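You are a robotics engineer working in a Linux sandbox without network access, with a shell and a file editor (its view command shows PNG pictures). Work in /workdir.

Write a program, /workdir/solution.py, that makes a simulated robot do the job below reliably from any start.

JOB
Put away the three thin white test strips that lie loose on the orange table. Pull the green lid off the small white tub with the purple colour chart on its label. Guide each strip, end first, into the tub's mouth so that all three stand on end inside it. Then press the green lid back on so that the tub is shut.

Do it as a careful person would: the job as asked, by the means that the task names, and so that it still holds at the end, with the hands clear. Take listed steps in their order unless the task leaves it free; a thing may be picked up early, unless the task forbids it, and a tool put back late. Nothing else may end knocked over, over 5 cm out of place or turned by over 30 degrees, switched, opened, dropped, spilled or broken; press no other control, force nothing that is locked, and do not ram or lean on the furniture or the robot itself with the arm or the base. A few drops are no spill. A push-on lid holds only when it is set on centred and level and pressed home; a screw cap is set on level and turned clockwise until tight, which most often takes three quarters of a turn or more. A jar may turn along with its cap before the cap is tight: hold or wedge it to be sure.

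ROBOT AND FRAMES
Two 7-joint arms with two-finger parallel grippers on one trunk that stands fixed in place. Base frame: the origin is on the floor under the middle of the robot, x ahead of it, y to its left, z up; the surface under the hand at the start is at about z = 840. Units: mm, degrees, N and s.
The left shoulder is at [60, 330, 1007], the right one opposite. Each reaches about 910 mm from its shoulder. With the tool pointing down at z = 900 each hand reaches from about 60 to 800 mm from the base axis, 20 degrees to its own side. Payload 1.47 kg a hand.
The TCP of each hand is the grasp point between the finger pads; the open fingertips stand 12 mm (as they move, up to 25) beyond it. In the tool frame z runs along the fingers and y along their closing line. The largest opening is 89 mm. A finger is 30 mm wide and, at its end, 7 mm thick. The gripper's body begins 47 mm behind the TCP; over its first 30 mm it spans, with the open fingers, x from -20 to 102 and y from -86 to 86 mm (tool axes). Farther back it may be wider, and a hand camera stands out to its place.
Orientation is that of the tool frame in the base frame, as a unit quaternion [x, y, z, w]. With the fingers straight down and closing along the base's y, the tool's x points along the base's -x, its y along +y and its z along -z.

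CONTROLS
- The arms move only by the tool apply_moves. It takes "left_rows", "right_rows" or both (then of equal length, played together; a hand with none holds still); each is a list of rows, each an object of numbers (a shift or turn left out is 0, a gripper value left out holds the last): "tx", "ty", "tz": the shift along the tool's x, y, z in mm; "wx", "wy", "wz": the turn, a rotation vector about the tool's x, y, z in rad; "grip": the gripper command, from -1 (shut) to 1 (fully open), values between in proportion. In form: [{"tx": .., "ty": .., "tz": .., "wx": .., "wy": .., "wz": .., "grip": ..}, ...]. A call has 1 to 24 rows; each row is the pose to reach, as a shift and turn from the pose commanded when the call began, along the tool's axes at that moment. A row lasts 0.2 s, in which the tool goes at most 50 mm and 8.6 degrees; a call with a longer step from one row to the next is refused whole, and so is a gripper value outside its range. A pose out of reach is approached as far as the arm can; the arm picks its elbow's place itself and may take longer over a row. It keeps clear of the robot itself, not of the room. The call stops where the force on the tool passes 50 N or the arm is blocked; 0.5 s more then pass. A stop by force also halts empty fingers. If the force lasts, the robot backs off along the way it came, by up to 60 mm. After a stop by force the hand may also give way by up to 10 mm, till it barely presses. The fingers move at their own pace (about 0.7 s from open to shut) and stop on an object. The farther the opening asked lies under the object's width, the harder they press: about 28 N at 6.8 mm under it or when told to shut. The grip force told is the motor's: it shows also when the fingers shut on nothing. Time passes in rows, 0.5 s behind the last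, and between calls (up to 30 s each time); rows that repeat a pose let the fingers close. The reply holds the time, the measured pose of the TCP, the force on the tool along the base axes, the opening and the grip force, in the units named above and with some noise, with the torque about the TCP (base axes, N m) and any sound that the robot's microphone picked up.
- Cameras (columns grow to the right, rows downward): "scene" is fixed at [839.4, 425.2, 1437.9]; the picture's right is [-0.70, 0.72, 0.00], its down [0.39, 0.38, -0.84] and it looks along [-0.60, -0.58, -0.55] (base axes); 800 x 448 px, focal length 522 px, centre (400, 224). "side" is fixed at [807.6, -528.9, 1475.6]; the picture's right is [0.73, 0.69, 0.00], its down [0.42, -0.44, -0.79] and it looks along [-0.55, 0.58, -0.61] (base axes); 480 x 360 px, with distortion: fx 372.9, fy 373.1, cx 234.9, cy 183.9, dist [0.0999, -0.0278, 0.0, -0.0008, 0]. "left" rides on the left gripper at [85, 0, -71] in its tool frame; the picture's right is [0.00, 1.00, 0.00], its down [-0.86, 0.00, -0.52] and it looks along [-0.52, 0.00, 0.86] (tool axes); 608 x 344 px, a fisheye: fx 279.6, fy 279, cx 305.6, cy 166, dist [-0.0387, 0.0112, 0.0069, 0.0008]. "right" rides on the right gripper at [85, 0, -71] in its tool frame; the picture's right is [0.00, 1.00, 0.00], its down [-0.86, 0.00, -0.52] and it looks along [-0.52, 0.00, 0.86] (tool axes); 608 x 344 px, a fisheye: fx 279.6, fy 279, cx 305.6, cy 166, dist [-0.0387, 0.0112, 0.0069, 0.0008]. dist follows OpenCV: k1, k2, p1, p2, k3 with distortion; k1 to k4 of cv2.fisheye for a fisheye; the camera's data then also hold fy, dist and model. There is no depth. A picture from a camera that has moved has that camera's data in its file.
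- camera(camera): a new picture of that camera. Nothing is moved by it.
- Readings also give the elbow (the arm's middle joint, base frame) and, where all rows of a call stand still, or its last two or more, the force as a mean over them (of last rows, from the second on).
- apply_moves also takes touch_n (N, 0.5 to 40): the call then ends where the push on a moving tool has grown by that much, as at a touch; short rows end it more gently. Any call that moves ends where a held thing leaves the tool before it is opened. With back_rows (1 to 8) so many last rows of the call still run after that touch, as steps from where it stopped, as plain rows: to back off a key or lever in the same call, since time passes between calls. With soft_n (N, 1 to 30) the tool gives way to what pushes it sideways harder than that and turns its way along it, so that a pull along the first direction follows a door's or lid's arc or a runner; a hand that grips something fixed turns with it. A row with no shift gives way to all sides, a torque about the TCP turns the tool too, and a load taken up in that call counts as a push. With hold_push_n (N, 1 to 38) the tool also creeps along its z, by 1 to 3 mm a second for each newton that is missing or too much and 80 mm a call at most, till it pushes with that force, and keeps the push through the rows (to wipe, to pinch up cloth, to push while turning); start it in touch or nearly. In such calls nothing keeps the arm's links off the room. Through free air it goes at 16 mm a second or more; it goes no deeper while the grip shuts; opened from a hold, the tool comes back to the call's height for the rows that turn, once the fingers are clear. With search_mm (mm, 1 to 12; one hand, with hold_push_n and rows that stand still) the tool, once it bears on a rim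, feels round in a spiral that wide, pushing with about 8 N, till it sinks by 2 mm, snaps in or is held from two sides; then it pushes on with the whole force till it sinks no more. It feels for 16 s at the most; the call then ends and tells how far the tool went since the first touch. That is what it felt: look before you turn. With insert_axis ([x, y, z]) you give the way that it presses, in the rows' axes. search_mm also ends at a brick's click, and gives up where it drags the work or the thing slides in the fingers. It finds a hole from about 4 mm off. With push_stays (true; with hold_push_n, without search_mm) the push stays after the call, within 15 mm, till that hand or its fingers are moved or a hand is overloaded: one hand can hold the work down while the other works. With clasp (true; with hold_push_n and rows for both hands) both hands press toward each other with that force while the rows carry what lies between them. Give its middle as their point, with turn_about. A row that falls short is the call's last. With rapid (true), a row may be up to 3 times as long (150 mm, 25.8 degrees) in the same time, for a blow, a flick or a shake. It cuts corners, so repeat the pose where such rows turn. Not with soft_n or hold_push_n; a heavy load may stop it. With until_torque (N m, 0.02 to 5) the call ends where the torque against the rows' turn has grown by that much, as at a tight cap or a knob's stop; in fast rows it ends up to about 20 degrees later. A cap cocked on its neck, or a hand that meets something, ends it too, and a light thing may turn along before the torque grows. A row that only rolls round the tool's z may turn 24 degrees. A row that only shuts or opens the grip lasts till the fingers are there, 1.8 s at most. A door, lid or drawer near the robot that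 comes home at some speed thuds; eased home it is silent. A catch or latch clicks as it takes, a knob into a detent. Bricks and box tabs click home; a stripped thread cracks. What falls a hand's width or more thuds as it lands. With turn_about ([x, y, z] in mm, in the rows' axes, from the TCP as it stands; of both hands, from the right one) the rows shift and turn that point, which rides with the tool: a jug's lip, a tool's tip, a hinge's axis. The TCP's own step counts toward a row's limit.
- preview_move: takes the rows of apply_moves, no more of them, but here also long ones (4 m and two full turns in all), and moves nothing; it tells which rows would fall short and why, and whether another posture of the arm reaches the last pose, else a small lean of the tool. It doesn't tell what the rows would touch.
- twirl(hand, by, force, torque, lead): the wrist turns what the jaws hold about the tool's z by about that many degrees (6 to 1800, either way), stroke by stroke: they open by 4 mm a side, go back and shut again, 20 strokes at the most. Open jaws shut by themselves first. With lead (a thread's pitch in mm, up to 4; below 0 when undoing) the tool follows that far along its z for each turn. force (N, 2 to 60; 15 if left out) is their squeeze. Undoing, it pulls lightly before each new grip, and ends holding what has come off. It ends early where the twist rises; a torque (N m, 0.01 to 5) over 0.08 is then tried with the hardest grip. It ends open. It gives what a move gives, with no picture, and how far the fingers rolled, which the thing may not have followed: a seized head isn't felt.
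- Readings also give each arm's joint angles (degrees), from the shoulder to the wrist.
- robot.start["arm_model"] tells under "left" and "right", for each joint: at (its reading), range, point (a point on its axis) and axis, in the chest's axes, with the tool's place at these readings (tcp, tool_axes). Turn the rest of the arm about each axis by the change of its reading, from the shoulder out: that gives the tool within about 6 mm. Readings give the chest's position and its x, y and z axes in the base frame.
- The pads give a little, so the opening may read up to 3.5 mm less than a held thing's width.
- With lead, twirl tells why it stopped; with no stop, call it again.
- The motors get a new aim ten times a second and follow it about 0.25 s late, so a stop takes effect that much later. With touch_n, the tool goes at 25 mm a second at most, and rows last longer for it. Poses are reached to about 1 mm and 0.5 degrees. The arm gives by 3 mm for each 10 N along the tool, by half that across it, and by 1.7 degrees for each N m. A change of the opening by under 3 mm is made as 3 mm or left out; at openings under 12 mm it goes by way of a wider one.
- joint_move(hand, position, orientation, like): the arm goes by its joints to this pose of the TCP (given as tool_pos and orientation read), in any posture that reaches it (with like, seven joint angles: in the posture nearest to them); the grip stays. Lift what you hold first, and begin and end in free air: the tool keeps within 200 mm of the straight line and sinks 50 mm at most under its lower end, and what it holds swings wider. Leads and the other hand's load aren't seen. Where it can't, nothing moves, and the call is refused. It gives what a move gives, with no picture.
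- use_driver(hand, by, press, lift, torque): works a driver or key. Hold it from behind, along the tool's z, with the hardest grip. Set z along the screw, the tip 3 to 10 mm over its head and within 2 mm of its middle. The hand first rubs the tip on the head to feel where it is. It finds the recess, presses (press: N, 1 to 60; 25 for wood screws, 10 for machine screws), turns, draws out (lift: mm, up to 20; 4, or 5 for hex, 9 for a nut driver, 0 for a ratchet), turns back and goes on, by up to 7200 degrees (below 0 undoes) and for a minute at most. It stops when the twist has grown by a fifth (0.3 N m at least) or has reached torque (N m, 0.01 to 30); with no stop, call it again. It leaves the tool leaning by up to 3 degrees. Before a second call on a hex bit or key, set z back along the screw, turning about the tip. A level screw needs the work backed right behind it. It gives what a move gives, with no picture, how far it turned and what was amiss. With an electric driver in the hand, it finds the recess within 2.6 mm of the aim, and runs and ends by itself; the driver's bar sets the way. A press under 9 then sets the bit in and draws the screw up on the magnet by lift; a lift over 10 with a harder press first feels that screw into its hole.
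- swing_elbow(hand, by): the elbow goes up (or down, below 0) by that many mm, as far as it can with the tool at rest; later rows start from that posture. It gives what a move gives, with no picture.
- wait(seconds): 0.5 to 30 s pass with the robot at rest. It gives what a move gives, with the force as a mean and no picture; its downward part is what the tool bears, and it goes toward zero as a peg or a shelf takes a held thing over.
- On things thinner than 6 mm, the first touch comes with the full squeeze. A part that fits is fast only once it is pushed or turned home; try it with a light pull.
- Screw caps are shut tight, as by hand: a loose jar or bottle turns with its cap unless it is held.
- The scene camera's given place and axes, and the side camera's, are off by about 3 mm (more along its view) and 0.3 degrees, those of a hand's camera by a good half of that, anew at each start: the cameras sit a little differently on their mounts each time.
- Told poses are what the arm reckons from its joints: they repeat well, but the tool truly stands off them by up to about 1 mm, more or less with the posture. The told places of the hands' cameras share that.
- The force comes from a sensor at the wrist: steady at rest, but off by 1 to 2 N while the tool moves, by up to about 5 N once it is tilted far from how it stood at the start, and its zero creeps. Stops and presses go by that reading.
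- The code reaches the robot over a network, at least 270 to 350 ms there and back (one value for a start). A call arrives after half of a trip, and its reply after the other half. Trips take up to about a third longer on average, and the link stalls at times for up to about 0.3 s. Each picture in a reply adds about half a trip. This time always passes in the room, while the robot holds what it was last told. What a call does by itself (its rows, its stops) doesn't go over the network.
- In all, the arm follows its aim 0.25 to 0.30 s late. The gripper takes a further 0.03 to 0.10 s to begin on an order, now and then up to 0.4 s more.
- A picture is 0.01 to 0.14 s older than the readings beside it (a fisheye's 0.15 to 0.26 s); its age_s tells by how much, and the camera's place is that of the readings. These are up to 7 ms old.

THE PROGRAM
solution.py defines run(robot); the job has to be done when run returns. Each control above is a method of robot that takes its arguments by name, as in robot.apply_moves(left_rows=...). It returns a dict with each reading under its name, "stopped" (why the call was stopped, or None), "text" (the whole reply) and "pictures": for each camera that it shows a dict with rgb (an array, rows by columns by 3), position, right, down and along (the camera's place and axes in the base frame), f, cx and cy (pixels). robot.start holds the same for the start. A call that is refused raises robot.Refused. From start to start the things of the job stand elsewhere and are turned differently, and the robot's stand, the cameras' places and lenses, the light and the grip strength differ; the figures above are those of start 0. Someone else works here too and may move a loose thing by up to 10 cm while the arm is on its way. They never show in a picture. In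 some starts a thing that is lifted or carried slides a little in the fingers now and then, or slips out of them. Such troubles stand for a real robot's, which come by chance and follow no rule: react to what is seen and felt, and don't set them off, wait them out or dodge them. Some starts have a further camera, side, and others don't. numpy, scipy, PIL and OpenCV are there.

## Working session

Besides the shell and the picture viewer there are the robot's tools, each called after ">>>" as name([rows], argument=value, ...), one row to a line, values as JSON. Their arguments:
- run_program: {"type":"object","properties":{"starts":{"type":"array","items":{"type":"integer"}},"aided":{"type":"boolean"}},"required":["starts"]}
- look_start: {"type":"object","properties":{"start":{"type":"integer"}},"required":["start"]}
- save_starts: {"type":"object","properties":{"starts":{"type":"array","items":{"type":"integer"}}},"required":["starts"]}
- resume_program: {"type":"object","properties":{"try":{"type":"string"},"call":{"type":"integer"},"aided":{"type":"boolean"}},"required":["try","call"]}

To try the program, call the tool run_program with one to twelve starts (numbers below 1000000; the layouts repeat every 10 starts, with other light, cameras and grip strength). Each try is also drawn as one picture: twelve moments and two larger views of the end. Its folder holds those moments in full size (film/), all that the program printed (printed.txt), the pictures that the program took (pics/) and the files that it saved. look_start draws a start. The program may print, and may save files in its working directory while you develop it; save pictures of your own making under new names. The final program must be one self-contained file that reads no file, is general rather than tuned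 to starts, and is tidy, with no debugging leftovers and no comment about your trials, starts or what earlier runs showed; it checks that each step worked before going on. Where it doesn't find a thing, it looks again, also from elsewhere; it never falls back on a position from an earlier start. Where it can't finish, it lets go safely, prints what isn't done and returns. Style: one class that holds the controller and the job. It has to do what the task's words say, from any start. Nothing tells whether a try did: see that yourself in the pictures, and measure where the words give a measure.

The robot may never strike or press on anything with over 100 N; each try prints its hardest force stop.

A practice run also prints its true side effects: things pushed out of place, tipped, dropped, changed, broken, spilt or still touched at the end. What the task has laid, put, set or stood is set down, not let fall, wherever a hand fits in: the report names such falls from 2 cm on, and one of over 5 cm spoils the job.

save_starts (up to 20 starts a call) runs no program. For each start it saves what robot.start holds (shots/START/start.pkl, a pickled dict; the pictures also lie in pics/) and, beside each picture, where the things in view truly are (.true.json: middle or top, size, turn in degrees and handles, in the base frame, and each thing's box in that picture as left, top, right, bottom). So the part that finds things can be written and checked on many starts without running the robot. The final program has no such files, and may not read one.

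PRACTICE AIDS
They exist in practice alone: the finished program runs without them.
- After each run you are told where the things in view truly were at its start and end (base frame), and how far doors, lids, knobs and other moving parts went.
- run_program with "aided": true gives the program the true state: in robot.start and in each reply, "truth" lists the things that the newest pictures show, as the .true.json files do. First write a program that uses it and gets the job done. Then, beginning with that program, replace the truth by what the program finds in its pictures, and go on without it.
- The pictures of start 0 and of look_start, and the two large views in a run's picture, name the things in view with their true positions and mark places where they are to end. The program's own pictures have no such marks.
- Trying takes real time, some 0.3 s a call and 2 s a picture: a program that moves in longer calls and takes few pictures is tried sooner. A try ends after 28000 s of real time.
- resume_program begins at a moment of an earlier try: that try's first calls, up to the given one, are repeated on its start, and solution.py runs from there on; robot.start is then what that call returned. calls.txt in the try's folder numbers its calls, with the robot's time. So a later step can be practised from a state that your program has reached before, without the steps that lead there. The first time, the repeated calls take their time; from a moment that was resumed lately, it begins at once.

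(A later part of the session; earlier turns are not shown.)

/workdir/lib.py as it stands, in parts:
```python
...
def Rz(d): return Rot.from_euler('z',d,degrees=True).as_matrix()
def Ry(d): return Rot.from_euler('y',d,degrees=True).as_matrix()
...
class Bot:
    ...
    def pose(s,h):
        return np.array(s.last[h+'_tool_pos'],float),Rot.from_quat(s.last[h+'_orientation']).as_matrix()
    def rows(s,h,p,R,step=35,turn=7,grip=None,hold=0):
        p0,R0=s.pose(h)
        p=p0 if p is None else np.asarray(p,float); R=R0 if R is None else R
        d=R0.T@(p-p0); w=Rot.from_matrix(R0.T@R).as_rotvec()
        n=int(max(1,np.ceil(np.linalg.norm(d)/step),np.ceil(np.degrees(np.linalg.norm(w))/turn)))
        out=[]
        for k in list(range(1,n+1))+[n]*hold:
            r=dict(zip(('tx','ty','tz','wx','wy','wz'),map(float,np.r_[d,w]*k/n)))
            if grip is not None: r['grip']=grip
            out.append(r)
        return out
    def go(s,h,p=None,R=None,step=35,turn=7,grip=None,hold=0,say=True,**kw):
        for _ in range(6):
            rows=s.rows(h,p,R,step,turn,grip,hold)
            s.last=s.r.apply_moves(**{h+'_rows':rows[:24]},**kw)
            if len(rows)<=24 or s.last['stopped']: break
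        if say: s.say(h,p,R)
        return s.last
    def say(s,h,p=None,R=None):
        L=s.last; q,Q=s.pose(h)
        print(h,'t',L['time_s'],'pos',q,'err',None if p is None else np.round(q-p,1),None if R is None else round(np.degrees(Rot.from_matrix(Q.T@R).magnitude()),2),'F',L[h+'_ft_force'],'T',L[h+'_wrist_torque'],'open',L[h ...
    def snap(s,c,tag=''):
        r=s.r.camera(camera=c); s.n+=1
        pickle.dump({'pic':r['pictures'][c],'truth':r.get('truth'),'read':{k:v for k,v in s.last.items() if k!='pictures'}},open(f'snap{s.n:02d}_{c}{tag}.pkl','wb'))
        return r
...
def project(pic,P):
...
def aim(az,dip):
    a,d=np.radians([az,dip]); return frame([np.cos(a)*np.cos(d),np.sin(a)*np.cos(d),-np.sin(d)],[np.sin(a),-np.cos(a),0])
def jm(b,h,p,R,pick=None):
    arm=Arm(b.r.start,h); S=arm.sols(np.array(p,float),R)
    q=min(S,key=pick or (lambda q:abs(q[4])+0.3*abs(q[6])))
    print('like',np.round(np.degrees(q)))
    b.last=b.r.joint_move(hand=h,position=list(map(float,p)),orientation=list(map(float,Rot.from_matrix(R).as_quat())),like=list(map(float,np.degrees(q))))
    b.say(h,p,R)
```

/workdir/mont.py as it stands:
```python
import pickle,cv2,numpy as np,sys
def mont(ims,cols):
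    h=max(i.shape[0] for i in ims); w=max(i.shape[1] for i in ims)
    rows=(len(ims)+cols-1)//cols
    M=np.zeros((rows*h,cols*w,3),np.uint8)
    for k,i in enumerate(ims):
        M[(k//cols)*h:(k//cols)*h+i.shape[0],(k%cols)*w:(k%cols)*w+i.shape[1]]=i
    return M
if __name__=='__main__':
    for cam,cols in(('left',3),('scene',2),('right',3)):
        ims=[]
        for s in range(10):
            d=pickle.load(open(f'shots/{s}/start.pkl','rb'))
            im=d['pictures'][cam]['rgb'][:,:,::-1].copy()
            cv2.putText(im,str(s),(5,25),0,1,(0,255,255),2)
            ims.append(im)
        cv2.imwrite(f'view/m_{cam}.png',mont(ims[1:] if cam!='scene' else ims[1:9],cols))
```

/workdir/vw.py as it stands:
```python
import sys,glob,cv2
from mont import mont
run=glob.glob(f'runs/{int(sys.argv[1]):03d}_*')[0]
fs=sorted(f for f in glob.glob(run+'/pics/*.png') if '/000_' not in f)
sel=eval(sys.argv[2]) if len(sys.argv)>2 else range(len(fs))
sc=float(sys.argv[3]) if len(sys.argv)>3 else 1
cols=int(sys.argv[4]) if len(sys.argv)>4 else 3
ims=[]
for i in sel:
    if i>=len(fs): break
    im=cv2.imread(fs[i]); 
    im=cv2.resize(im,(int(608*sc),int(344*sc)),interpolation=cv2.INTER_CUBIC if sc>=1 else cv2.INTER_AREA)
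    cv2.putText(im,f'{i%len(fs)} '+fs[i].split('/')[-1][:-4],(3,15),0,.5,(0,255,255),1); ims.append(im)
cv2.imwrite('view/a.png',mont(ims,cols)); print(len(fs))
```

View /workdir/view/a.png

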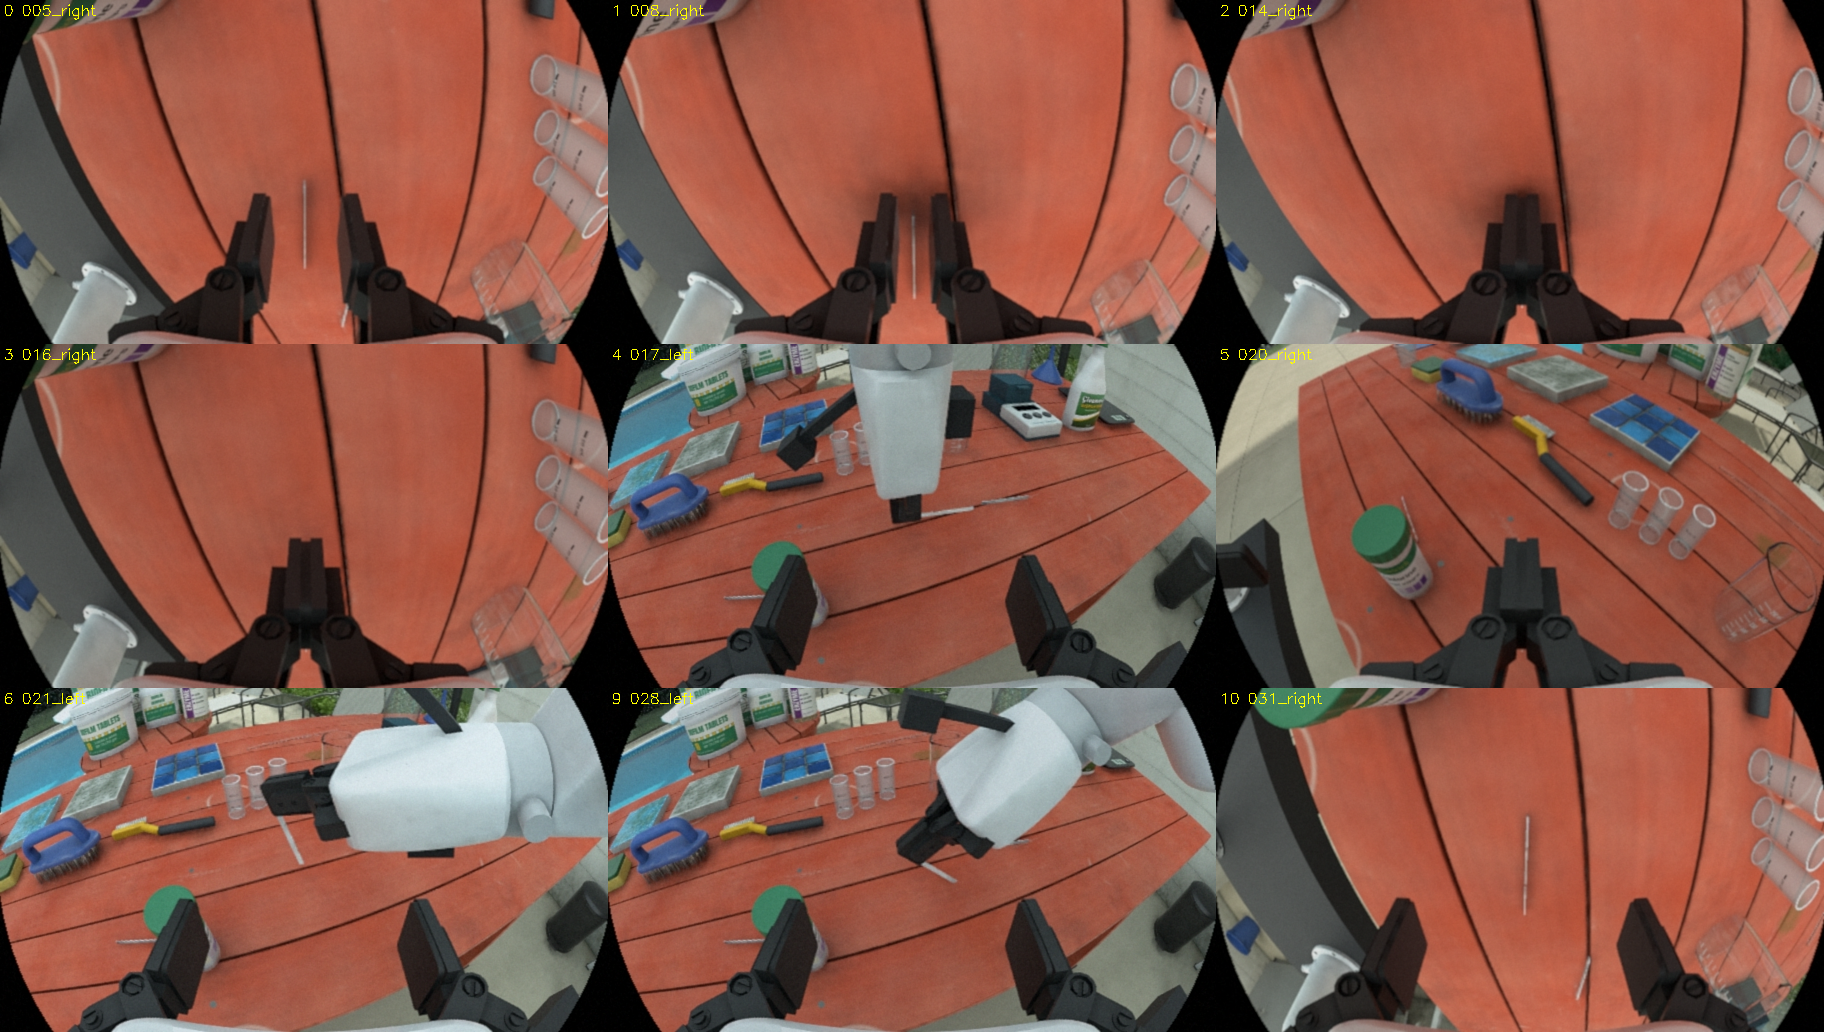

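```bash
cd /workdir; python3 - <<'E'
s=open('lib.py').read()
s=s.replace("        p0,R0=s.pose(h)\n","        p0,R0=s.cmd[h]\n")
s=s.replace("""            if len(rows)<=24 or s.last['stopped']: break
""","""            p0,R0=s.cmd[h]; r=rows[:24][-1]; dp=R0@[r['tx'],r['ty'],r['tz']]; w=np.array([r['wx'],r['wy'],r['wz']])
            f=1
            if s.last['stopped'] and dp@dp>0: f=(s.pose(h)[0]-p0)@dp/(dp@dp)
            s.cmd[h]=(p0+dp*f,R0@Rot.from_rotvec(w*f).as_matrix())
            if 'hold_push_n' in kw or 'soft_n' in kw: s.cmd[h]=s.pose(h)
            if len(rows)<=24 or s.last['stopped']: break
""")
s=s.replace("    b.say(h,p,R)\n","    b.cmd[h]=(np.array(p,float),R); b.say(h,p,R)\n")
s=s.replace(",'q',L[h+'_joint angles'])",",[(k,v) for k,v in L.items() if 'sound' in k or 'hear' in k])")
s+='''
def tr(b,c='scene',only=''):
    r=b.snap(c)
    for o in r['truth']:
        t=str([o['name'][9:],o['centre'],o['yaw'],o['tilt'],o['foot_top_z']]) if 'chlorine' in o['name'] else ''
        if t and t not in tr.seen: print('   ',b.n,t); tr.seen.add(t)
    return r['truth']
tr.seen=set()
def G(o): return o/44.5-1
def ray(pic,uv):
    n=cv2.fisheye.undistortPoints(np.array(uv,float).reshape(-1,1,2),np.array([[pic['f'],0,pic['cx']],[0,pic['fy'],pic['cy']],[0,0,1]]),pic['dist']).reshape(-1,2)
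    return n[:,:1]*pic['right']+n[:,1:]*pic['down']+pic['along']
def quick_strip(pic,c):
    x,y=np.meshgrid(np.arange(-45,45,.4),np.arange(-45,45,.4)); P=np.stack([x+c[0],y+c[1],0*x+c[2]],-1)
    uv=project(pic,P).astype(np.float32); im=cv2.remap(pic['rgb'],uv[...,0],uv[...,1],cv2.INTER_LINEAR).astype(float)
    m=((im[...,2]>0.75*im[...,0])&(im[...,2]>80)).astype(np.uint8)
    n,lab,st,_=cv2.connectedComponentsWithStats(m); k=1+np.argmax(st[1:,4]); Q=P[lab==k]
    u,s,v=np.linalg.svd(Q-Q.mean(0),full_matrices=False); return v[0]
'''
open('lib.py','w').write(s)
E
cat > exp4.py <<'E'
def pick(b,c,az,up,over=12):
    d=Rz(az)[:,0]; R=aim(az,90); p=np.array([c[0],c[1],840.])+d*(37.5+15-over)
    b.go('right',p+[0,0,60],R,grip=G(16),hold=2)
    b.go('right',p+[0,0,30],R,hold=1); b.snap('right')
    r=b.go('right',p+[0,0,21],R,step=0.5,touch_n=2.5)
    z=b.cmd['right'][0][2]
    b.go('right',[p[0],p[1],z+up],R,hold=1)
    b.go('right',None,None,grip=-1); tr(b,'right')
    b.go('right',p+[0,0,60],R,step=10); tr(b,'left')
def find(b):
    b.go('right',[470,-100,960],aim(80,90),grip=1); T=tr(b,'right')
    c=min((o['centre'] for o in T if 'test strip' in o['name']),key=lambda c:np.hypot(c[0]-470,c[1]+80))
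    b.go('right',[c[0]-5,c[1]-30,920],aim(80,90)); d=quick_strip(b.snap('right')['pictures']['right'],c)
    az=np.degrees(np.arctan2(d[1],d[0])); az=(az+60)%180-60; print('az',az); return c,az
def run(robot):
    b=Bot(robot)
    jm(b,'left',[340,-30,1000],aim(-20,15),lambda q:-abs(q[4]))
    jm(b,'right',[490,-80,950],aim(80,90))
    pick(b,[484,-117],80,0.7)
    for up in (0.3,-0.5,-1.5):
        b.go('right',[470,-70,980],aim(70,10)); b.go('right',[470,-70,930],aim(70,10)); tr(b,'left')
        for o in (4,8):
            b.go('right',None,None,grip=G(o),hold=8); tr(b,'left')
        c,az=find(b)
        pick(b,c,az,up)
E
cat lib.py exp4.py > solution.py
```

```text
(no output)
```

>>> run_program(starts=[0], aided=true)

```text
start 0: the program ran to its end; ended at 109 s after 71 calls; force stops 0; side effects: strip tub strip is still touched; picture: runs/006_start0/film.png
truly, at the start (base frame, mm): chlorine strip tub middle [432.0, 51.0, 884.0], turned -18.0 degrees; chlorine test strip middle [464.0, 123.0, 842.0], turned -10.0 degrees; chlorine test strip middle [484.0, -117.0, 842.0], turned 170.0 degrees; chlorine test strip middle [504.0, -227.0, 842.0], turned -10.0 degrees; chlorine strip tub lid middle [432.0, 51.0, 924.0], turned -18.0 degrees; scrubbing brush middle [650.0, 283.0, 882.0], turned -86.0 degrees; grout brush middle [664.0, 98.0, 848.0], turned -90.0 degrees
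truly, at the end (base frame, mm): chlorine strip tub middle [424.0, 54.0, 884.0], turned -18.0 degrees; chlorine test strip middle [464.0, 123.0, 842.0], turned -10.0 degrees; chlorine test strip middle [489.0, -20.0, 878.0], turned -64.0 degrees; chlorine test strip middle [504.0, -227.0, 842.0], turned -10.0 degrees; chlorine strip tub lid middle [424.0, 54.0, 924.0], turned -18.0 degrees; sample cell middle [650.0, -30.0, 872.0], turned -90.0 degrees; sample cell middle [662.0, -68.0, 872.0], turned -90.0 degrees; grout brush middle [664.0, 98.0, 848.0], turned -90.0 degrees; sample cell middle [674.0, -106.0, 872.0], turned -90.0 degrees; lab beaker middle [660.0, -210.0, 887.0], turned -90.0 degrees; scrubbing brush middle [650.0, 283.0, 882.0], turned -86.0 degrees; tile sample middle [850.0, 50.0, 849.0], turned -88.0 degrees; concrete sample middle [850.0, 270.0, 852.0], turned -92.0 degrees; power key middle [660.0, -382.0, 878.0], slid to -0.0 (shut 0.0, open 2.0)
truly, parts that move: power key slides from 0 (shut) to 2 (open) mm: -0 at the start, -0 to -0 on the way, -0 at the end; zero key slides from 0 (shut) to 2 (open) mm: -0 at the start, -0 to -0 on the way, -0 at the end; read key slides from 0 (shut) to 2 (open) mm: -0 at the start, -0 to -0 on the way, -0 at the end; meter hood turns from 0 (shut) to 105 (open) degrees: -0 at the start, -0 to -0 on the way, -0 at the end
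one F [-0.2, 0.1, 0.9] T [-0.01, -0.04, -0.01] open 0.3 23.7 stop None []
    18 ['strip tub', [424.0, 54.0, 884.0], -18.0, 0, [840.0, 928.0]]
    18 ['test strip', [489.0, -18.0, 843.0], 174.0, 90, [840.0, 845.0]]
    18 ['strip tub lid', [424.0, 54.0, 924.0], -18.0, 0, [918.0, 931.0]]
right t 80.2 pos [503.6  19.8 899.6] err [ 0.4 -0.1 -0.4] 0.16 F [-0.3, 0.1, -0.1] T [-0.01, -0.05, 0.0] open 0.3 23.4 stop None []
    19 ['test strip', [490.0, -18.0, 878.0], 166.0, 90, [875.0, 880.0]]
right t 83.8 pos [469.7 -70.5 979.7] err [-0.3 -0.5 -0.3] 0.22 F [-0.8, 0.4, 0.6] T [-0.08, 0.01, -0.23] open 0.3 23.3 stop None []
right t 85.0 pos [469.9 -69.9 929.4] err [-0.1  0.1 -0.6] 0.13 F [-0.7, 0.5, 0.7] T [-0.1, 0.02, -0.22] open 0.3 23.3 stop None []
    20 ['test strip', [475.0, -56.0, 886.0], 70.0, 166, [848.0, 923.0]]
right t 88.1 pos [470.1 -69.9 929.5] err None None F [-0.7, 0.4, 0.9] T [-0.12, 0.02, -0.23] open 0.3 12.2 stop None []
right t 91.4 pos [470.1 -69.9 929.5] err None None F [-0.8, 0.4, 0.9] T [-0.12, 0.02, -0.24] open 7.9 0.0 stop None []
    22 ['test strip', [489.0, -19.0, 842.0], 69.0, 90, [840.0, 845.0]]
right t 95.2 pos [ 470.2 -100.5  960.5] err [ 0.2 -0.5  0.5] 0.27 F [-0.4, -0.1, 0.1] T [0.02, -0.06, 0.0] open 88.8 0.1 stop None []
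right t 97.1 pos [484.1 -49.3 919.1] err [ 0.1 -0.3 -0.9] 0.24 F [-0.1, 0.2, 0.0] T [-0.02, -0.03, 0.0] open 88.8 0.0 stop None []
az 69.25974272056368
right t 99.3 pos [503.8  18.8 900. ] err [ 0.5 -0.1  0. ] 0.12 F [-0.2, 0.0, 0.0] T [0.01, -0.04, 0.0] open 15.5 0.1 stop None []
right t 100.5 pos [503.6  18.5 869. ] err [ 0.3 -0.4 -1. ] 0.26 F [-0.2, -0.1, 0.1] T [0.02, -0.04, 0.0] open 15.5 0.0 stop None []
right t 104.1 pos [503.5  18.7 865.2] err [ 0.2 -0.2  4.2] 0.13 F [-0.2, -0.1, 0.4] T [0.02, -0.02, 0.0] open 15.5 0.2 stop stopped in row 11 (right hand): the force on the tool changed by as much as was asked; the commanded pose now lies on the row's line, as far along as the tool got []
right t 105.3 pos [503.6  18.8 865.2] err [ 0.3 -0.1  1.5] 0.13 F [-0.2, -0.3, 2.4] T [0.05, -0.01, 0.0] open 15.5 0.1 stop None []
right t 106.5 pos [503.1  19.3 864.4] err None None F [-1.2, 0.1, 3.6] T [0.01, 0.01, 0.0] open 0.3 23.4 stop None []
    26 ['test strip', [489.0, -19.0, 843.0], -143.0, 90, [840.0, 845.0]]
right t 108.6 pos [503.5  18.3 900.2] err [ 0.2 -0.6  0.2] 0.13 F [0.0, 0.0, 0.0] T [0.01, -0.01, 0.0] open 0.3 22.6 stop None []
    27 ['test strip', [489.0, -20.0, 878.0], -62.0, 90, [876.0, 881.0]]
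```

```bash
cd /workdir; cut -c1-150 runs/006_start0/printed.txt | head -48;  python3 vw.py 6 'range(3,15)' 0.75 4
```

```text
like [  70.  -20.    0.  154. -109.   51.  136.]
left t 6.3 pos [340.1 -29.7 999.9] err [ 0.1  0.3 -0.1] 0.08 F [0.1, 0.1, 0.1] T [0.01, -0.01, -0.01] open 88.8 0.1 stop None []
like [ 30.   6.   0. 112.   0.  61. -50.]
right t 9.1 pos [489.8 -79.9 949.5] err [-0.2  0.1 -0.5] 0.14 F [-0.3, -0.1, 0.1] T [0.01, -0.04, 0.01] open 88.8 0.0 stop None []
right t 10.7 pos [491.4 -77.5 899.7] err [ 0.4 -0.4 -0.3] 0.18 F [0.0, 0.1, 0.0] T [-0.03, 0.01, 0.0] open 15.8 0.0 stop None []
right t 11.9 pos [490.7 -76.7 869.9] err [-0.3  0.4 -0.1] 0.18 F [0.0, 0.1, 0.1] T [-0.01, 0.0, 0.0] open 15.8 0.0 stop None []
right t 15.7 pos [491.  -76.6 865. ] err [-0.   0.5  4. ] 0.18 F [-0.2, 0.0, 0.5] T [-0.03, -0.01, 0.01] open 15.8 0.1 stop stopped in row 12 (right h
right t 16.9 pos [491.  -76.8 866.2] err [-0.   0.3  0.5] 0.27 F [0.0, 0.0, 0.2] T [0.0, -0.01, 0.0] open 15.8 0.0 stop None []
right t 18.1 pos [491.1 -76.7 866.2] err None None F [-0.1, 0.2, 0.2] T [-0.03, -0.01, 0.01] open 0.3 23.5 stop None []
    2 ['strip tub', [432.0, 51.0, 884.0], -18.0, 0, [840.0, 928.0]]
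    2 ['test strip', [464.0, 123.0, 842.0], -10.0, 90, [840.0, 845.0]]
    2 ['test strip', [484.0, -117.0, 843.0], 170.0, 90, [840.0, 845.0]]
    2 ['test strip', [504.0, -227.0, 842.0], -10.0, 90, [840.0, 845.0]]
    2 ['strip tub lid', [432.0, 51.0, 924.0], -18.0, 0, [918.0, 931.0]]
right t 20.2 pos [491.5 -77.3 900.4] err [ 0.5 -0.2  0.4] 0.21 F [0.1, 0.2, 0.5] T [-0.03, 0.01, 0.0] open 0.3 23.0 stop None []
    3 ['test strip', [484.0, -118.0, 877.0], -105.0, 90, [874.0, 879.0]]
right t 24.0 pos [470.4 -69.5 980.8] err [0.4 0.5 0.8] 0.13 F [-0.4, 0.7, 1.3] T [-0.19, 0.05, -0.19] open 0.3 22.9 stop None []
right t 25.2 pos [470.8 -70.6 930.1] err [ 0.8 -0.6  0.1] 0.11 F [-0.6, 0.3, 0.7] T [-0.1, 0.02, -0.19] open 0.3 23.1 stop None []
    4 ['test strip', [476.0, -55.0, 885.0], 70.0, 166, [848.0, 923.0]]
right t 28.3 pos [470.4 -70.3 930.2] err None None F [-0.7, 0.5, 0.6] T [-0.09, 0.01, -0.21] open 0.3 12.2 stop None []
    5 ['test strip', [476.0, -55.0, 886.0], 71.0, 166, [848.0, 923.0]]
right t 31.4 pos [470.4 -70.3 930.2] err None None F [-0.7, 0.5, 0.8] T [-0.11, 0.02, -0.22] open 7.9 0.1 stop None [('heard', 'thud')]
    6 ['test strip', [490.0, -20.0, 842.0], -112.0, 90, [840.0, 845.0]]
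right t 35.0 pos [470.3 -99.7 960.3] err [0.3 0.3 0.3] 0.12 F [0.0, -0.2, 0.2] T [0.03, -0.01, 0.0] open 88.8 0.1 stop None []
right t 37.5 pos [485.9 -50.9 920.1] err [ 0.9 -0.9  0.1] 0.16 F [-0.1, 0.0, 0.1] T [-0.01, -0.02, 0.0] open 88.8 0.1 stop None []
az 68.04185774089461
right t 39.8 pos [505.4  16.8 900.4] err [ 0.3 -0.8  0.4] 0.12 F [-0.3, -0.1, 0.1] T [0.02, -0.04, 0.0] open 15.5 0.2 stop None []
right t 41.8 pos [505.3  17.1 870.4] err [ 0.2 -0.5  0.4] 0.12 F [-0.1, 0.0, 0.1] T [-0.01, -0.02, 0.0] open 15.5 0.1 stop None []
right t 45.6 pos [505.6  17.2 865.2] err [ 0.5 -0.4  4.2] 0.12 F [-0.1, 0.1, 0.4] T [-0.03, -0.02, 0.0] open 15.5 0.0 stop stopped in row 13 (right ha
right t 46.9 pos [505.6  17.2 865.2] err [ 0.5 -0.4 -0.3] 0.12 F [-0.2, 0.2, 0.2] T [-0.03, -0.03, 0.01] open 15.5 0.2 stop None []
right t 48.3 pos [505.6  17.2 865.2] err None None F [-0.1, 0.1, 0.2] T [-0.01, -0.02, 0.01] open 0.3 23.1 stop None []
    10 ['strip tub', [428.0, 53.0, 884.0], -18.0, 0, [840.0, 928.0]]
    10 ['test strip', [491.0, -20.0, 843.0], -101.0, 90, [840.0, 845.0]]
    10 ['strip tub lid', [428.0, 53.0, 924.0], -18.0, 0, [918.0, 931.0]]
right t 50.3 pos [505.4  17.1 899.8] err [ 0.3 -0.5 -0.2] 0.12 F [-0.1, -0.2, -0.1] T [0.03, -0.02, 0.0] open 0.3 23.3 stop None []
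    11 ['test strip', [491.0, -20.0, 877.0], -105.0, 90, [875.0, 880.0]]
right t 54.1 pos [470.3 -69.6 979.7] err [ 0.3  0.4 -0.3] 0.18 F [-0.8, 0.6, 1.2] T [-0.16, 0.04, -0.22] open 0.3 23.6 stop None []
right t 55.4 pos [470.5 -70.  930.2] err [0.5 0.  0.2] 0.26 F [-0.8, 0.6, 0.6] T [-0.09, 0.01, -0.24] open 0.3 23.5 stop None []
    12 ['test strip', [475.0, -55.0, 887.0], 70.0, 166, [849.0, 924.0]]
right t 58.4 pos [470.3 -69.7 930.3] err None None F [-0.7, 0.6, 0.8] T [-0.12, 0.03, -0.23] open 0.3 11.9 stop None []
right t 61.5 pos [470.3 -69.7 930.3] err None None F [-0.7, 0.6, 0.9] T [-0.12, 0.02, -0.23] open 7.9 0.0 stop None [('heard', 'thud')]
    14 ['test strip', [489.0, -18.0, 842.0], 70.0, 90, [840.0, 845.0]]
right t 65.9 pos [ 470.4 -100.8  959.4] err [ 0.4 -0.8 -0.6] 0.35 F [-0.1, -0.1, -0.1] T [0.01, -0.02, 0.0] open 88.8 0.0 stop None []
right t 67.6 pos [484.5 -47.6 920.3] err [0.5 0.4 0.3] 0.18 F [-0.3, 0.0, 0.5] T [0.01, -0.06, 0.0] open 88.8 0.2 stop None []
az 69.52235362399085
right t 69.9 pos [503.4  18.9 899. ] err [ 0.2 -1.  -1. ] 0.26 F [-0.3, -0.1, -0.1] T [0.01, -0.05, 0.0] open 15.5 0.1 stop None []
right t 71.9 pos [503.4  20.4 870.1] err [0.2 0.5 0.1] 0.2 F [-0.3, 0.1, -0.1] T [-0.01, -0.05, 0.0] open 15.5 0.0 stop None []
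right t 75.6 pos [503.   20.2 865.2] err [-0.2  0.3  4.2] 0.26 F [-0.5, 0.0, 0.6] T [-0.02, -0.05, 0.0] open 15.5 0.1 stop stopped in row 13 (right ha
27
```

View /workdir/view/a.png

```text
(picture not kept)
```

```bash
cd /workdir; cat > exp5.py <<'E'
def pick(b,c,az,up,over=12):
    d=Rz(az)[:,0]; R=aim(az,90); p=np.array([c[0],c[1],840.])+d*(37.5+15-over)
    b.go('right',p+[0,0,60],R,grip=G(16),hold=2,say=False)
    b.go('right',p+[0,0,30],R,hold=1,say=False); b.snap('right')
    r=b.go('right',p+[0,0,21],R,step=0.5,touch_n=2.5,say=False)
    z=b.cmd['right'][0][2]
    b.go('right',[p[0],p[1],z+up],R,hold=1,say=False)
    b.go('right',None,None,grip=-1)
    b.go('right',p+[0,0,60],R,step=10,say=False); T=tr(b,'left')
    return any('test strip' in o['name'] and o['centre'][2]>860 for o in T)
def find(b):
    b.go('right',[470,-100,960],aim(80,90),grip=1,say=False); T=tr(b,'right')
    c=min((o['centre'] for o in T if 'test strip' in o['name']),key=lambda c:np.hypot(c[0]-470,c[1]+80))
    b.go('right',[c[0]-5,c[1]-30,920],aim(80,90),say=False); d=quick_strip(b.snap('right')['pictures']['right'],c)
    az=np.degrees(np.arctan2(d[1],d[0])); az=(az+60)%180-60; print('az',az); return c,az
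def run(robot):
    b=Bot(robot)
    jm(b,'left',[340,-30,1000],aim(-20,15),lambda q:-abs(q[4]))
    jm(b,'right',[490,-80,950],aim(80,90))
    ok=pick(b,[484,-117],80,0.7)
    for up in (0.3,-1,-3):
        if ok:
            b.go('right',[490,-80,910],Ry(45)@aim(90,90),say=False); tr(b,'left')
            b.go('right',None,None,grip=G(20),hold=8); tr(b,'left')
        c,az=find(b)
        ok=pick(b,c,az,up); print(up,ok)
E
cat lib.py exp5.py > solution.py
```

```text
(no output)
```

>>> run_program(starts=[0], aided=true)

```text
start 0: the program ran to its end; ended at 73 s after 50 calls; force stops 0; side effects: none; picture: runs/007_start0/film.png
truly, at the start (base frame, mm): chlorine strip tub middle [432.0, 51.0, 884.0], turned -18.0 degrees; chlorine test strip middle [464.0, 123.0, 842.0], turned -10.0 degrees; chlorine test strip middle [484.0, -117.0, 842.0], turned 170.0 degrees; chlorine test strip middle [504.0, -227.0, 842.0], turned -10.0 degrees; chlorine strip tub lid middle [432.0, 51.0, 924.0], turned -18.0 degrees; scrubbing brush middle [650.0, 283.0, 882.0], turned -86.0 degrees; grout brush middle [664.0, 98.0, 848.0], turned -90.0 degrees
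truly, at the end (base frame, mm): chlorine strip tub middle [432.0, 51.0, 884.0], turned -18.0 degrees; chlorine test strip middle [464.0, 123.0, 842.0], turned -10.0 degrees; chlorine test strip middle [477.0, -115.0, 840.0], turned -179.0 degrees; chlorine test strip middle [504.0, -227.0, 842.0], turned -10.0 degrees; chlorine strip tub lid middle [432.0, 51.0, 924.0], turned -18.0 degrees; sample cell middle [650.0, -30.0, 872.0], turned -90.0 degrees; sample cell middle [662.0, -68.0, 872.0], turned -90.0 degrees; sample cell middle [674.0, -106.0, 872.0], turned -90.0 degrees; lab beaker middle [660.0, -210.0, 887.0], turned -90.0 degrees; grout brush middle [664.0, 98.0, 848.0], turned -90.0 degrees; power key middle [660.0, -382.0, 878.0], slid to -0.0 (shut 0.0, open 2.0); zero key middle [660.0, -410.0, 878.0], slid to -0.0 (shut 0.0, open 2.0); tile sample middle [850.0, 50.0, 849.0], turned -88.0 degrees; scrubbing brush middle [650.0, 283.0, 882.0], turned -86.0 degrees; read key middle [660.0, -438.0, 878.0], slid to -0.0 (shut 0.0, open 2.0); turbidity meter middle [710.0, -410.0, 858.0], turned -90.0 degrees
truly, parts that move: power key slides from 0 (shut) to 2 (open) mm: -0 at the start, -0 to -0 on the way, -0 at the end; zero key slides from 0 (shut) to 2 (open) mm: -0 at the start, -0 to -0 on the way, -0 at the end; read key slides from 0 (shut) to 2 (open) mm: -0 at the start, -0 to -0 on the way, -0 at the end; meter hood turns from 0 (shut) to 105 (open) degrees: -0 at the start, -0 to -0 on the way, -0 at the end
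like [  70.  -20.    0.  154. -109.   51.  136.]
left t 6.3 pos [339.8 -29.9 999.7] err [-0.2  0.1 -0.3] 0.24 F [0.1, 0.2, 0.7] T [0.02, 0.06, -0.04] open 88.8 0.1 stop None []
like [ 30.   6.   0. 112.   0.  61. -50.]
right t 9.1 pos [489.9 -80.3 950.1] err [-0.1 -0.3  0.1] 0.15 F [0.0, -0.1, 0.3] T [0.01, -0.01, 0.0] open 88.8 0.0 stop None []
right t 18.3 pos [491.3 -77.1 866. ] err None None F [0.0, 0.0, 0.2] T [0.0, -0.01, 0.0] open 0.3 23.3 stop None []
    2 ['strip tub', [432.0, 51.0, 884.0], -18.0, 0, [840.0, 928.0]]
    2 ['test strip', [464.0, 123.0, 842.0], -10.0, 90, [840.0, 845.0]]
    2 ['test strip', [484.0, -117.0, 877.0], -106.0, 90, [875.0, 880.0]]
    2 ['test strip', [504.0, -227.0, 842.0], -10.0, 90, [840.0, 845.0]]
    2 ['strip tub lid', [432.0, 51.0, 924.0], -18.0, 0, [918.0, 931.0]]
    3 ['test strip', [474.0, -121.0, 894.0], -180.0, 97, [883.0, 904.0]]
right t 25.8 pos [490.2 -79.8 909.8] err None None F [0.2, 0.4, -0.1] T [-0.02, -0.05, -0.06] open 20.1 0.0 stop None []
    4 ['test strip', [472.0, -115.0, 840.0], -174.0, 100, [828.0, 853.0]]
az 95.47279330086388
right t 40.2 pos [467.9 -74.9 865.2] err None None F [0.0, 0.0, 0.0] T [-0.01, 0.0, 0.01] open 0.0 22.6 stop None []
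0.3 False
az 95.49528663563757
right t 55.4 pos [467.9 -74.9 864.1] err None None F [-1.3, -0.2, 2.2] T [0.01, -0.01, 0.01] open 0.0 20.2 stop None []
    12 ['test strip', [478.0, -115.0, 840.0], 180.0, 100, [828.0, 853.0]]
-1 False
az 89.52559130336698
right t 70.7 pos [478.8 -74.2 864.7] err None None F [-0.9, -0.3, 5.4] T [-0.05, -0.04, -0.02] open 0.0 20.8 stop None []
    16 ['test strip', [477.0, -115.0, 840.0], -179.0, 100, [828.0, 853.0]]
-3 False
```

```bash
cd /workdir; ls runs; python3 vw.py 7 '[2,3,5,6,7,11,12,13]' 0.75 4
```

```text
002_start0
003_start0
004_start0
005_start0
006_start0
007_start0
16
```

View /workdir/view/a.png

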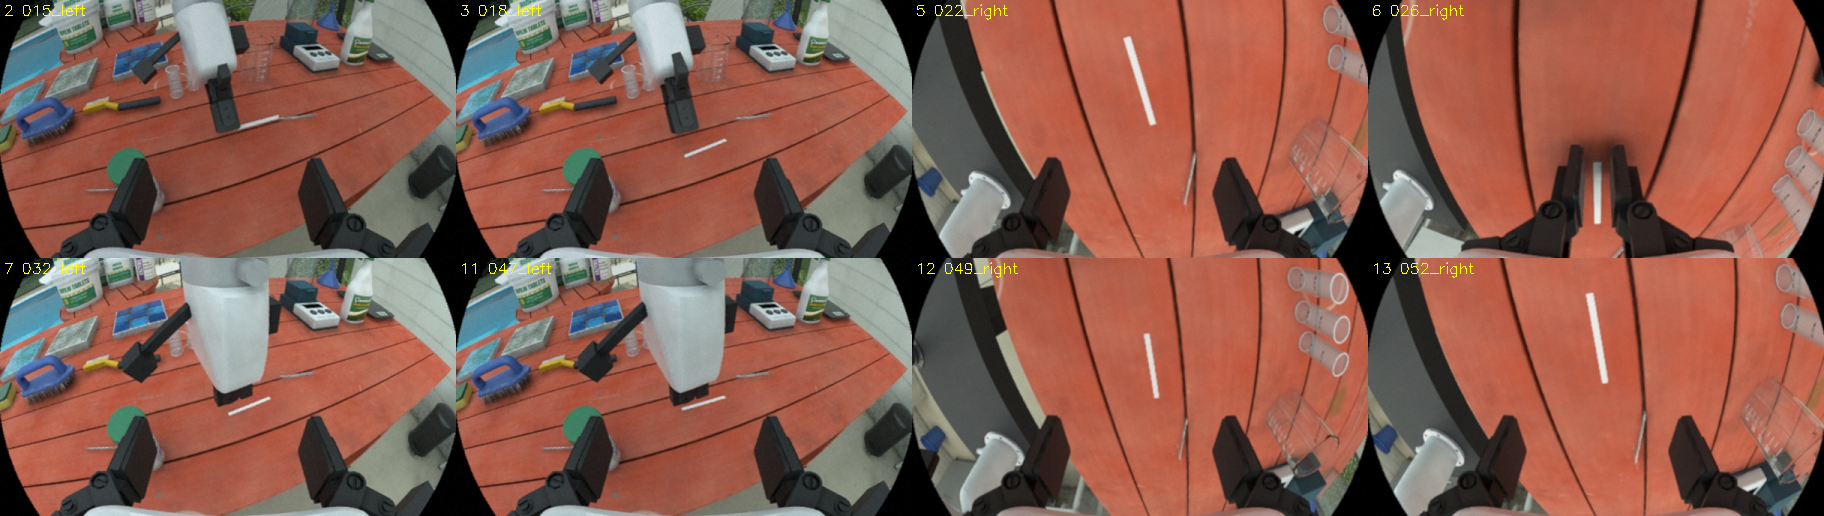

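```bash
cd /workdir; cat > exp6.py <<'E'
def pick(b,h,c,az,over=12):
    d=Rz(az)[:,0]; R=aim(az,90); p=np.array([c[0],c[1],840.])+d*(37.5+15-over)
    jm(b,h,p+[0,0,200],R)
    b.go(h,p+[0,0,60],R,grip=G(16),hold=2,say=False); b.snap(h,'strip')
    b.go(h,p+[0,0,29],R,hold=1,say=False)
    r=b.go(h,p+[0,0,21],R,step=0.5,touch_n=2.5,say=False)
    z=b.cmd[h][0][2]
    b.go(h,[p[0],p[1],z+.5],R,hold=1,say=False)
    b.go(h,None,None,grip=-1)
    b.go(h,p+[0,0,200],R,step=20,say=False)
def run(robot):
    b=Bot(robot); T=np.array([432,51,840.]); Z=np.array([0,0,1.])
    az=85; d=Rz(az)[:,0]; H=aim(az,10); L=aim(az,90); ph=T+54*Z-13*d
    jm(b,'left',T+260*Z+80*d,L)
    jm(b,'right',ph-70*d+150*Z,H,lambda q:-q[5]); b.snap('right','tub')
    b.go('right',ph-70*d+10*Z,H,grip=G(66)); b.snap('right','tub')
    b.go('right',ph,H,step=20); b.go('right',grip=-1); tr(b,'right')
    b.go('left',T+160*Z-45*d,L); b.snap('left','lid')
    b.go('left',T+150*Z,L,grip=G(62)); b.snap('left','lid')
    print(robot.preview_move(left_rows=b.rows('left',T+101*Z,L))['text'])
    b.go('left',T+101*Z,L,step=10); b.go('left',grip=-1); b.say('right'); tr(b,'scene')
    for k in range(1,8):
        b.go('left',T+(101+3*k)*Z,L,step=1.5); print('     holder',b.last['right_ft_force'],b.last['right_tool_pos'])
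    b.go('left',T+160*Z,L); tr(b,'right'); b.snap('left','heldlid')
    S=np.array([420,230,840.])
    b.go('left',S+160*Z,L); b.go('left',S+30*Z,L); b.go('left',S+18*Z,L,step=.6,touch_n=3); b.go('left',grip=G(64)); b.go('left',S+100*Z-45*d,L); tr(b,'left')
    b.go('right',grip=G(66)); b.go('right',ph-70*d+10*Z,H); b.go('right',ph-70*d+200*Z,H); tr(b,'right')
    b.go('left',S+260*Z,L)
    jm(b,'left',[310,130,1040],aim(110,90))
    for c,lane in(([484,-117],-4),([504,-227],4)):
        pick(b,'right',c,80)
        I=aim(az,18); corner=np.array([-15,0,25.]); pin=T+(88-7)*Z+9*d+lane*I[:,1]-I@corner
        b.go('right',pin+85*Z-100*d,I); b.snap('right','standoff')
        b.go('right',pin+85*Z+12*d,I); tr(b,'left')
        b.go('right',pin+40*Z+6*d,I,step=10,touch_n=4)
        b.go('right',pin,I,step=4,touch_n=3); tr(b,'left'); b.snap('right','in')
        b.go('right',grip=G(8),hold=2); tr(b,'left'); b.snap('right','in')
        b.go('right',pin+150*Z,I); tr(b,'left')
    b.go('right',pin+200*Z-200*d,I)
    b.go('left',T+200*Z-85*d,L); b.go('left',T+130*Z-75*d,L); tr(b,'left')
    b.go('left',T+130*Z-105*d,aim(az,65)); tr(b,'left'); b.go('left',T+200*Z,L)
E
cat lib.py exp6.py > solution.py
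```

```text
(no output)
```

>>> run_program(starts=[0], aided=true)

```text
start 0: the program ran to its end; ended at 129 s after 87 calls; force stops 0; side effects: none; picture: runs/008_start0/film.png
truly, at the start (base frame, mm): chlorine strip tub middle [432.0, 51.0, 884.0], turned -18.0 degrees; chlorine test strip middle [464.0, 123.0, 842.0], turned -10.0 degrees; chlorine test strip middle [484.0, -117.0, 842.0], turned 170.0 degrees; chlorine test strip middle [504.0, -227.0, 842.0], turned -10.0 degrees; chlorine strip tub lid middle [432.0, 51.0, 924.0], turned -18.0 degrees; scrubbing brush middle [650.0, 283.0, 882.0], turned -86.0 degrees; grout brush middle [664.0, 98.0, 848.0], turned -90.0 degrees
truly, at the end (base frame, mm): chlorine strip tub middle [436.0, 52.0, 884.0], turned -19.0 degrees; chlorine test strip middle [464.0, 123.0, 842.0], turned -10.0 degrees; chlorine test strip middle [437.0, 54.0, 878.0], turned 55.0 degrees; chlorine test strip middle [433.0, 52.0, 878.0], turned 162.0 degrees; chlorine strip tub lid middle [420.0, 230.0, 846.0], turned -18.0 degrees; sample cell middle [650.0, -30.0, 872.0], turned -90.0 degrees; grout brush middle [664.0, 98.0, 848.0], turned -90.0 degrees; sample cell middle [662.0, -68.0, 872.0], turned -90.0 degrees; scrubbing brush middle [650.0, 283.0, 882.0], turned -86.0 degrees; sample cell middle [674.0, -106.0, 872.0], turned -90.0 degrees; lab beaker middle [660.0, -210.0, 887.0], turned -90.0 degrees; power key middle [660.0, -382.0, 878.0], slid to -0.0 (shut 0.0, open 2.0); zero key middle [660.0, -410.0, 878.0], slid to -0.0 (shut 0.0, open 2.0); biofilm spray trigger middle [660.0, -523.0, 1065.0], turned to -0.0 degrees (shut 0.0, open 20.0)
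truly, parts that move: power key slides from 0 (shut) to 2 (open) mm: -0 at the start, -0 to -0 on the way, -0 at the end; zero key slides from 0 (shut) to 2 (open) mm: -0 at the start, -0 to -0 on the way, -0 at the end; read key slides from 0 (shut) to 2 (open) mm: -0 at the start, -0 to -0 on the way, -0 at the end; meter hood turns from 0 (shut) to 105 (open) degrees: -0 at the start, -0 to -0 on the way, -0 at the end; biofilm spray trigger turns from 0 (shut) to 20 (open) degrees: -0 at the start, -0 to -0 on the way, -0 at the end
41.  1093.2] err [-0.  -0.2  0.2] 0.15 F [-0.7, 0.5, 0.7] T [-0.12, -0.04, -0.2] open 7.9 0.1 stop None []
    18 ['strip tub', [431.0, 51.0, 884.0], -18.0, 0, [840.0, 928.0]]
    18 ['test strip', [432.0, 51.0, 878.0], 50.0, 162, [840.0, 915.0]]
like [ 18.  -1.   0. 106.   0.  75. -62.]
right t 90.3 pos [ 511.  -187.2 1040.2] err [-0.  -0.1  0.2] 0.32 F [-0.4, 0.1, 0.1] T [-0.01, -0.06, 0.0] open 7.9 0.1 stop None []
right t 99.8 pos [ 511.2 -187.1  865.2] err None None F [-0.4, -0.1, 0.2] T [0.01, -0.06, 0.0] open 0.3 23.6 stop None []
right t 105.4 pos [ 426.5  -59.  1028.3] err [0.1 0.1 0.3] 0.1 F [-0.3, 0.7, 1.0] T [-0.15, -0.03, -0.16] open 0.3 23.6 stop None []
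right t 107.5 pos [ 436.4   52.3 1027.5] err [ 0.3 -0.2 -0.5] 0.13 F [-0.5, 0.3, 0.8] T [-0.12, -0.04, -0.19] open 0.3 23.6 stop None []
    21 ['test strip', [437.0, 62.0, 982.0], 85.0, 160, [945.0, 1019.0]]
right t 110.5 pos [436.1  46.2 982.7] err [ 0.5 -0.3 -0.3] 0.15 F [-0.3, 0.5, 1.0] T [-0.15, -0.03, -0.17] open 0.3 22.9 stop None []
right t 113.6 pos [435.5  40.6 942.9] err [ 0.4  0.1 -0.1] 0.13 F [-0.5, 0.4, 0.7] T [-0.12, -0.04, -0.18] open 0.3 22.9 stop None []
    22 ['strip tub', [433.0, 50.0, 884.0], -17.0, 0, [840.0, 928.0]]
    22 ['test strip', [435.0, 53.0, 878.0], 56.0, 164, [840.0, 915.0]]
    22 ['test strip', [436.0, 50.0, 897.0], 85.0, 160, [861.0, 934.0]]
right t 116.1 pos [435.4  40.7 942.9] err None None F [-0.4, 0.5, 0.7] T [-0.12, -0.04, -0.17] open 7.9 0.1 stop None []
    24 ['strip tub', [436.0, 52.0, 884.0], -19.0, 0, [840.0, 928.0]]
    24 ['test strip', [437.0, 54.0, 878.0], 55.0, 162, [840.0, 915.0]]
    24 ['test strip', [433.0, 52.0, 878.0], 162.0, 163, [841.0, 915.0]]
right t 118.8 pos [ 435.2   40.3 1093.1] err [ 0.1 -0.2  0.1] 0.13 F [-0.5, 0.4, 0.9] T [-0.13, -0.04, -0.18] open 7.9 0.1 stop None []
right t 121.3 pos [ 417.2 -158.9 1142.6] err [-0.5 -0.2 -0.4] 0.15 F [-0.3, 0.4, 0.5] T [-0.09, -0.03, -0.15] open 7.9 0.0 stop None []
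left t 123.3 pos [ 424.4  -34.3 1040.6] err [-0.2 -0.6  0.6] 0.27 F [0.5, -0.1, 0.1] T [0.02, 0.07, 0.0] open 64.0 0.0 stop None []
left t 124.7 pos [425.  -23.1 970. ] err [-0.5  0.6  0. ] 0.26 F [0.0, -0.1, 0.1] T [0.02, -0.01, 0.01] open 64.0 0.0 stop None []
left t 126.6 pos [424.1 -40.4 970. ] err [ 1.3 13.2  0. ] 10.53 F [0.0, 0.0, 0.0] T [-0.01, 0.02, 0.0] open 64.0 0.0 stop None []
left t 128.8 pos [ 433.9   75.  1020.1] err [  1.9  24.  -19.9] 10.39 F [0.0, 0.4, 0.2] T [-0.05, 0.0, -0.01] open 64.0 0.1 stop None []
```

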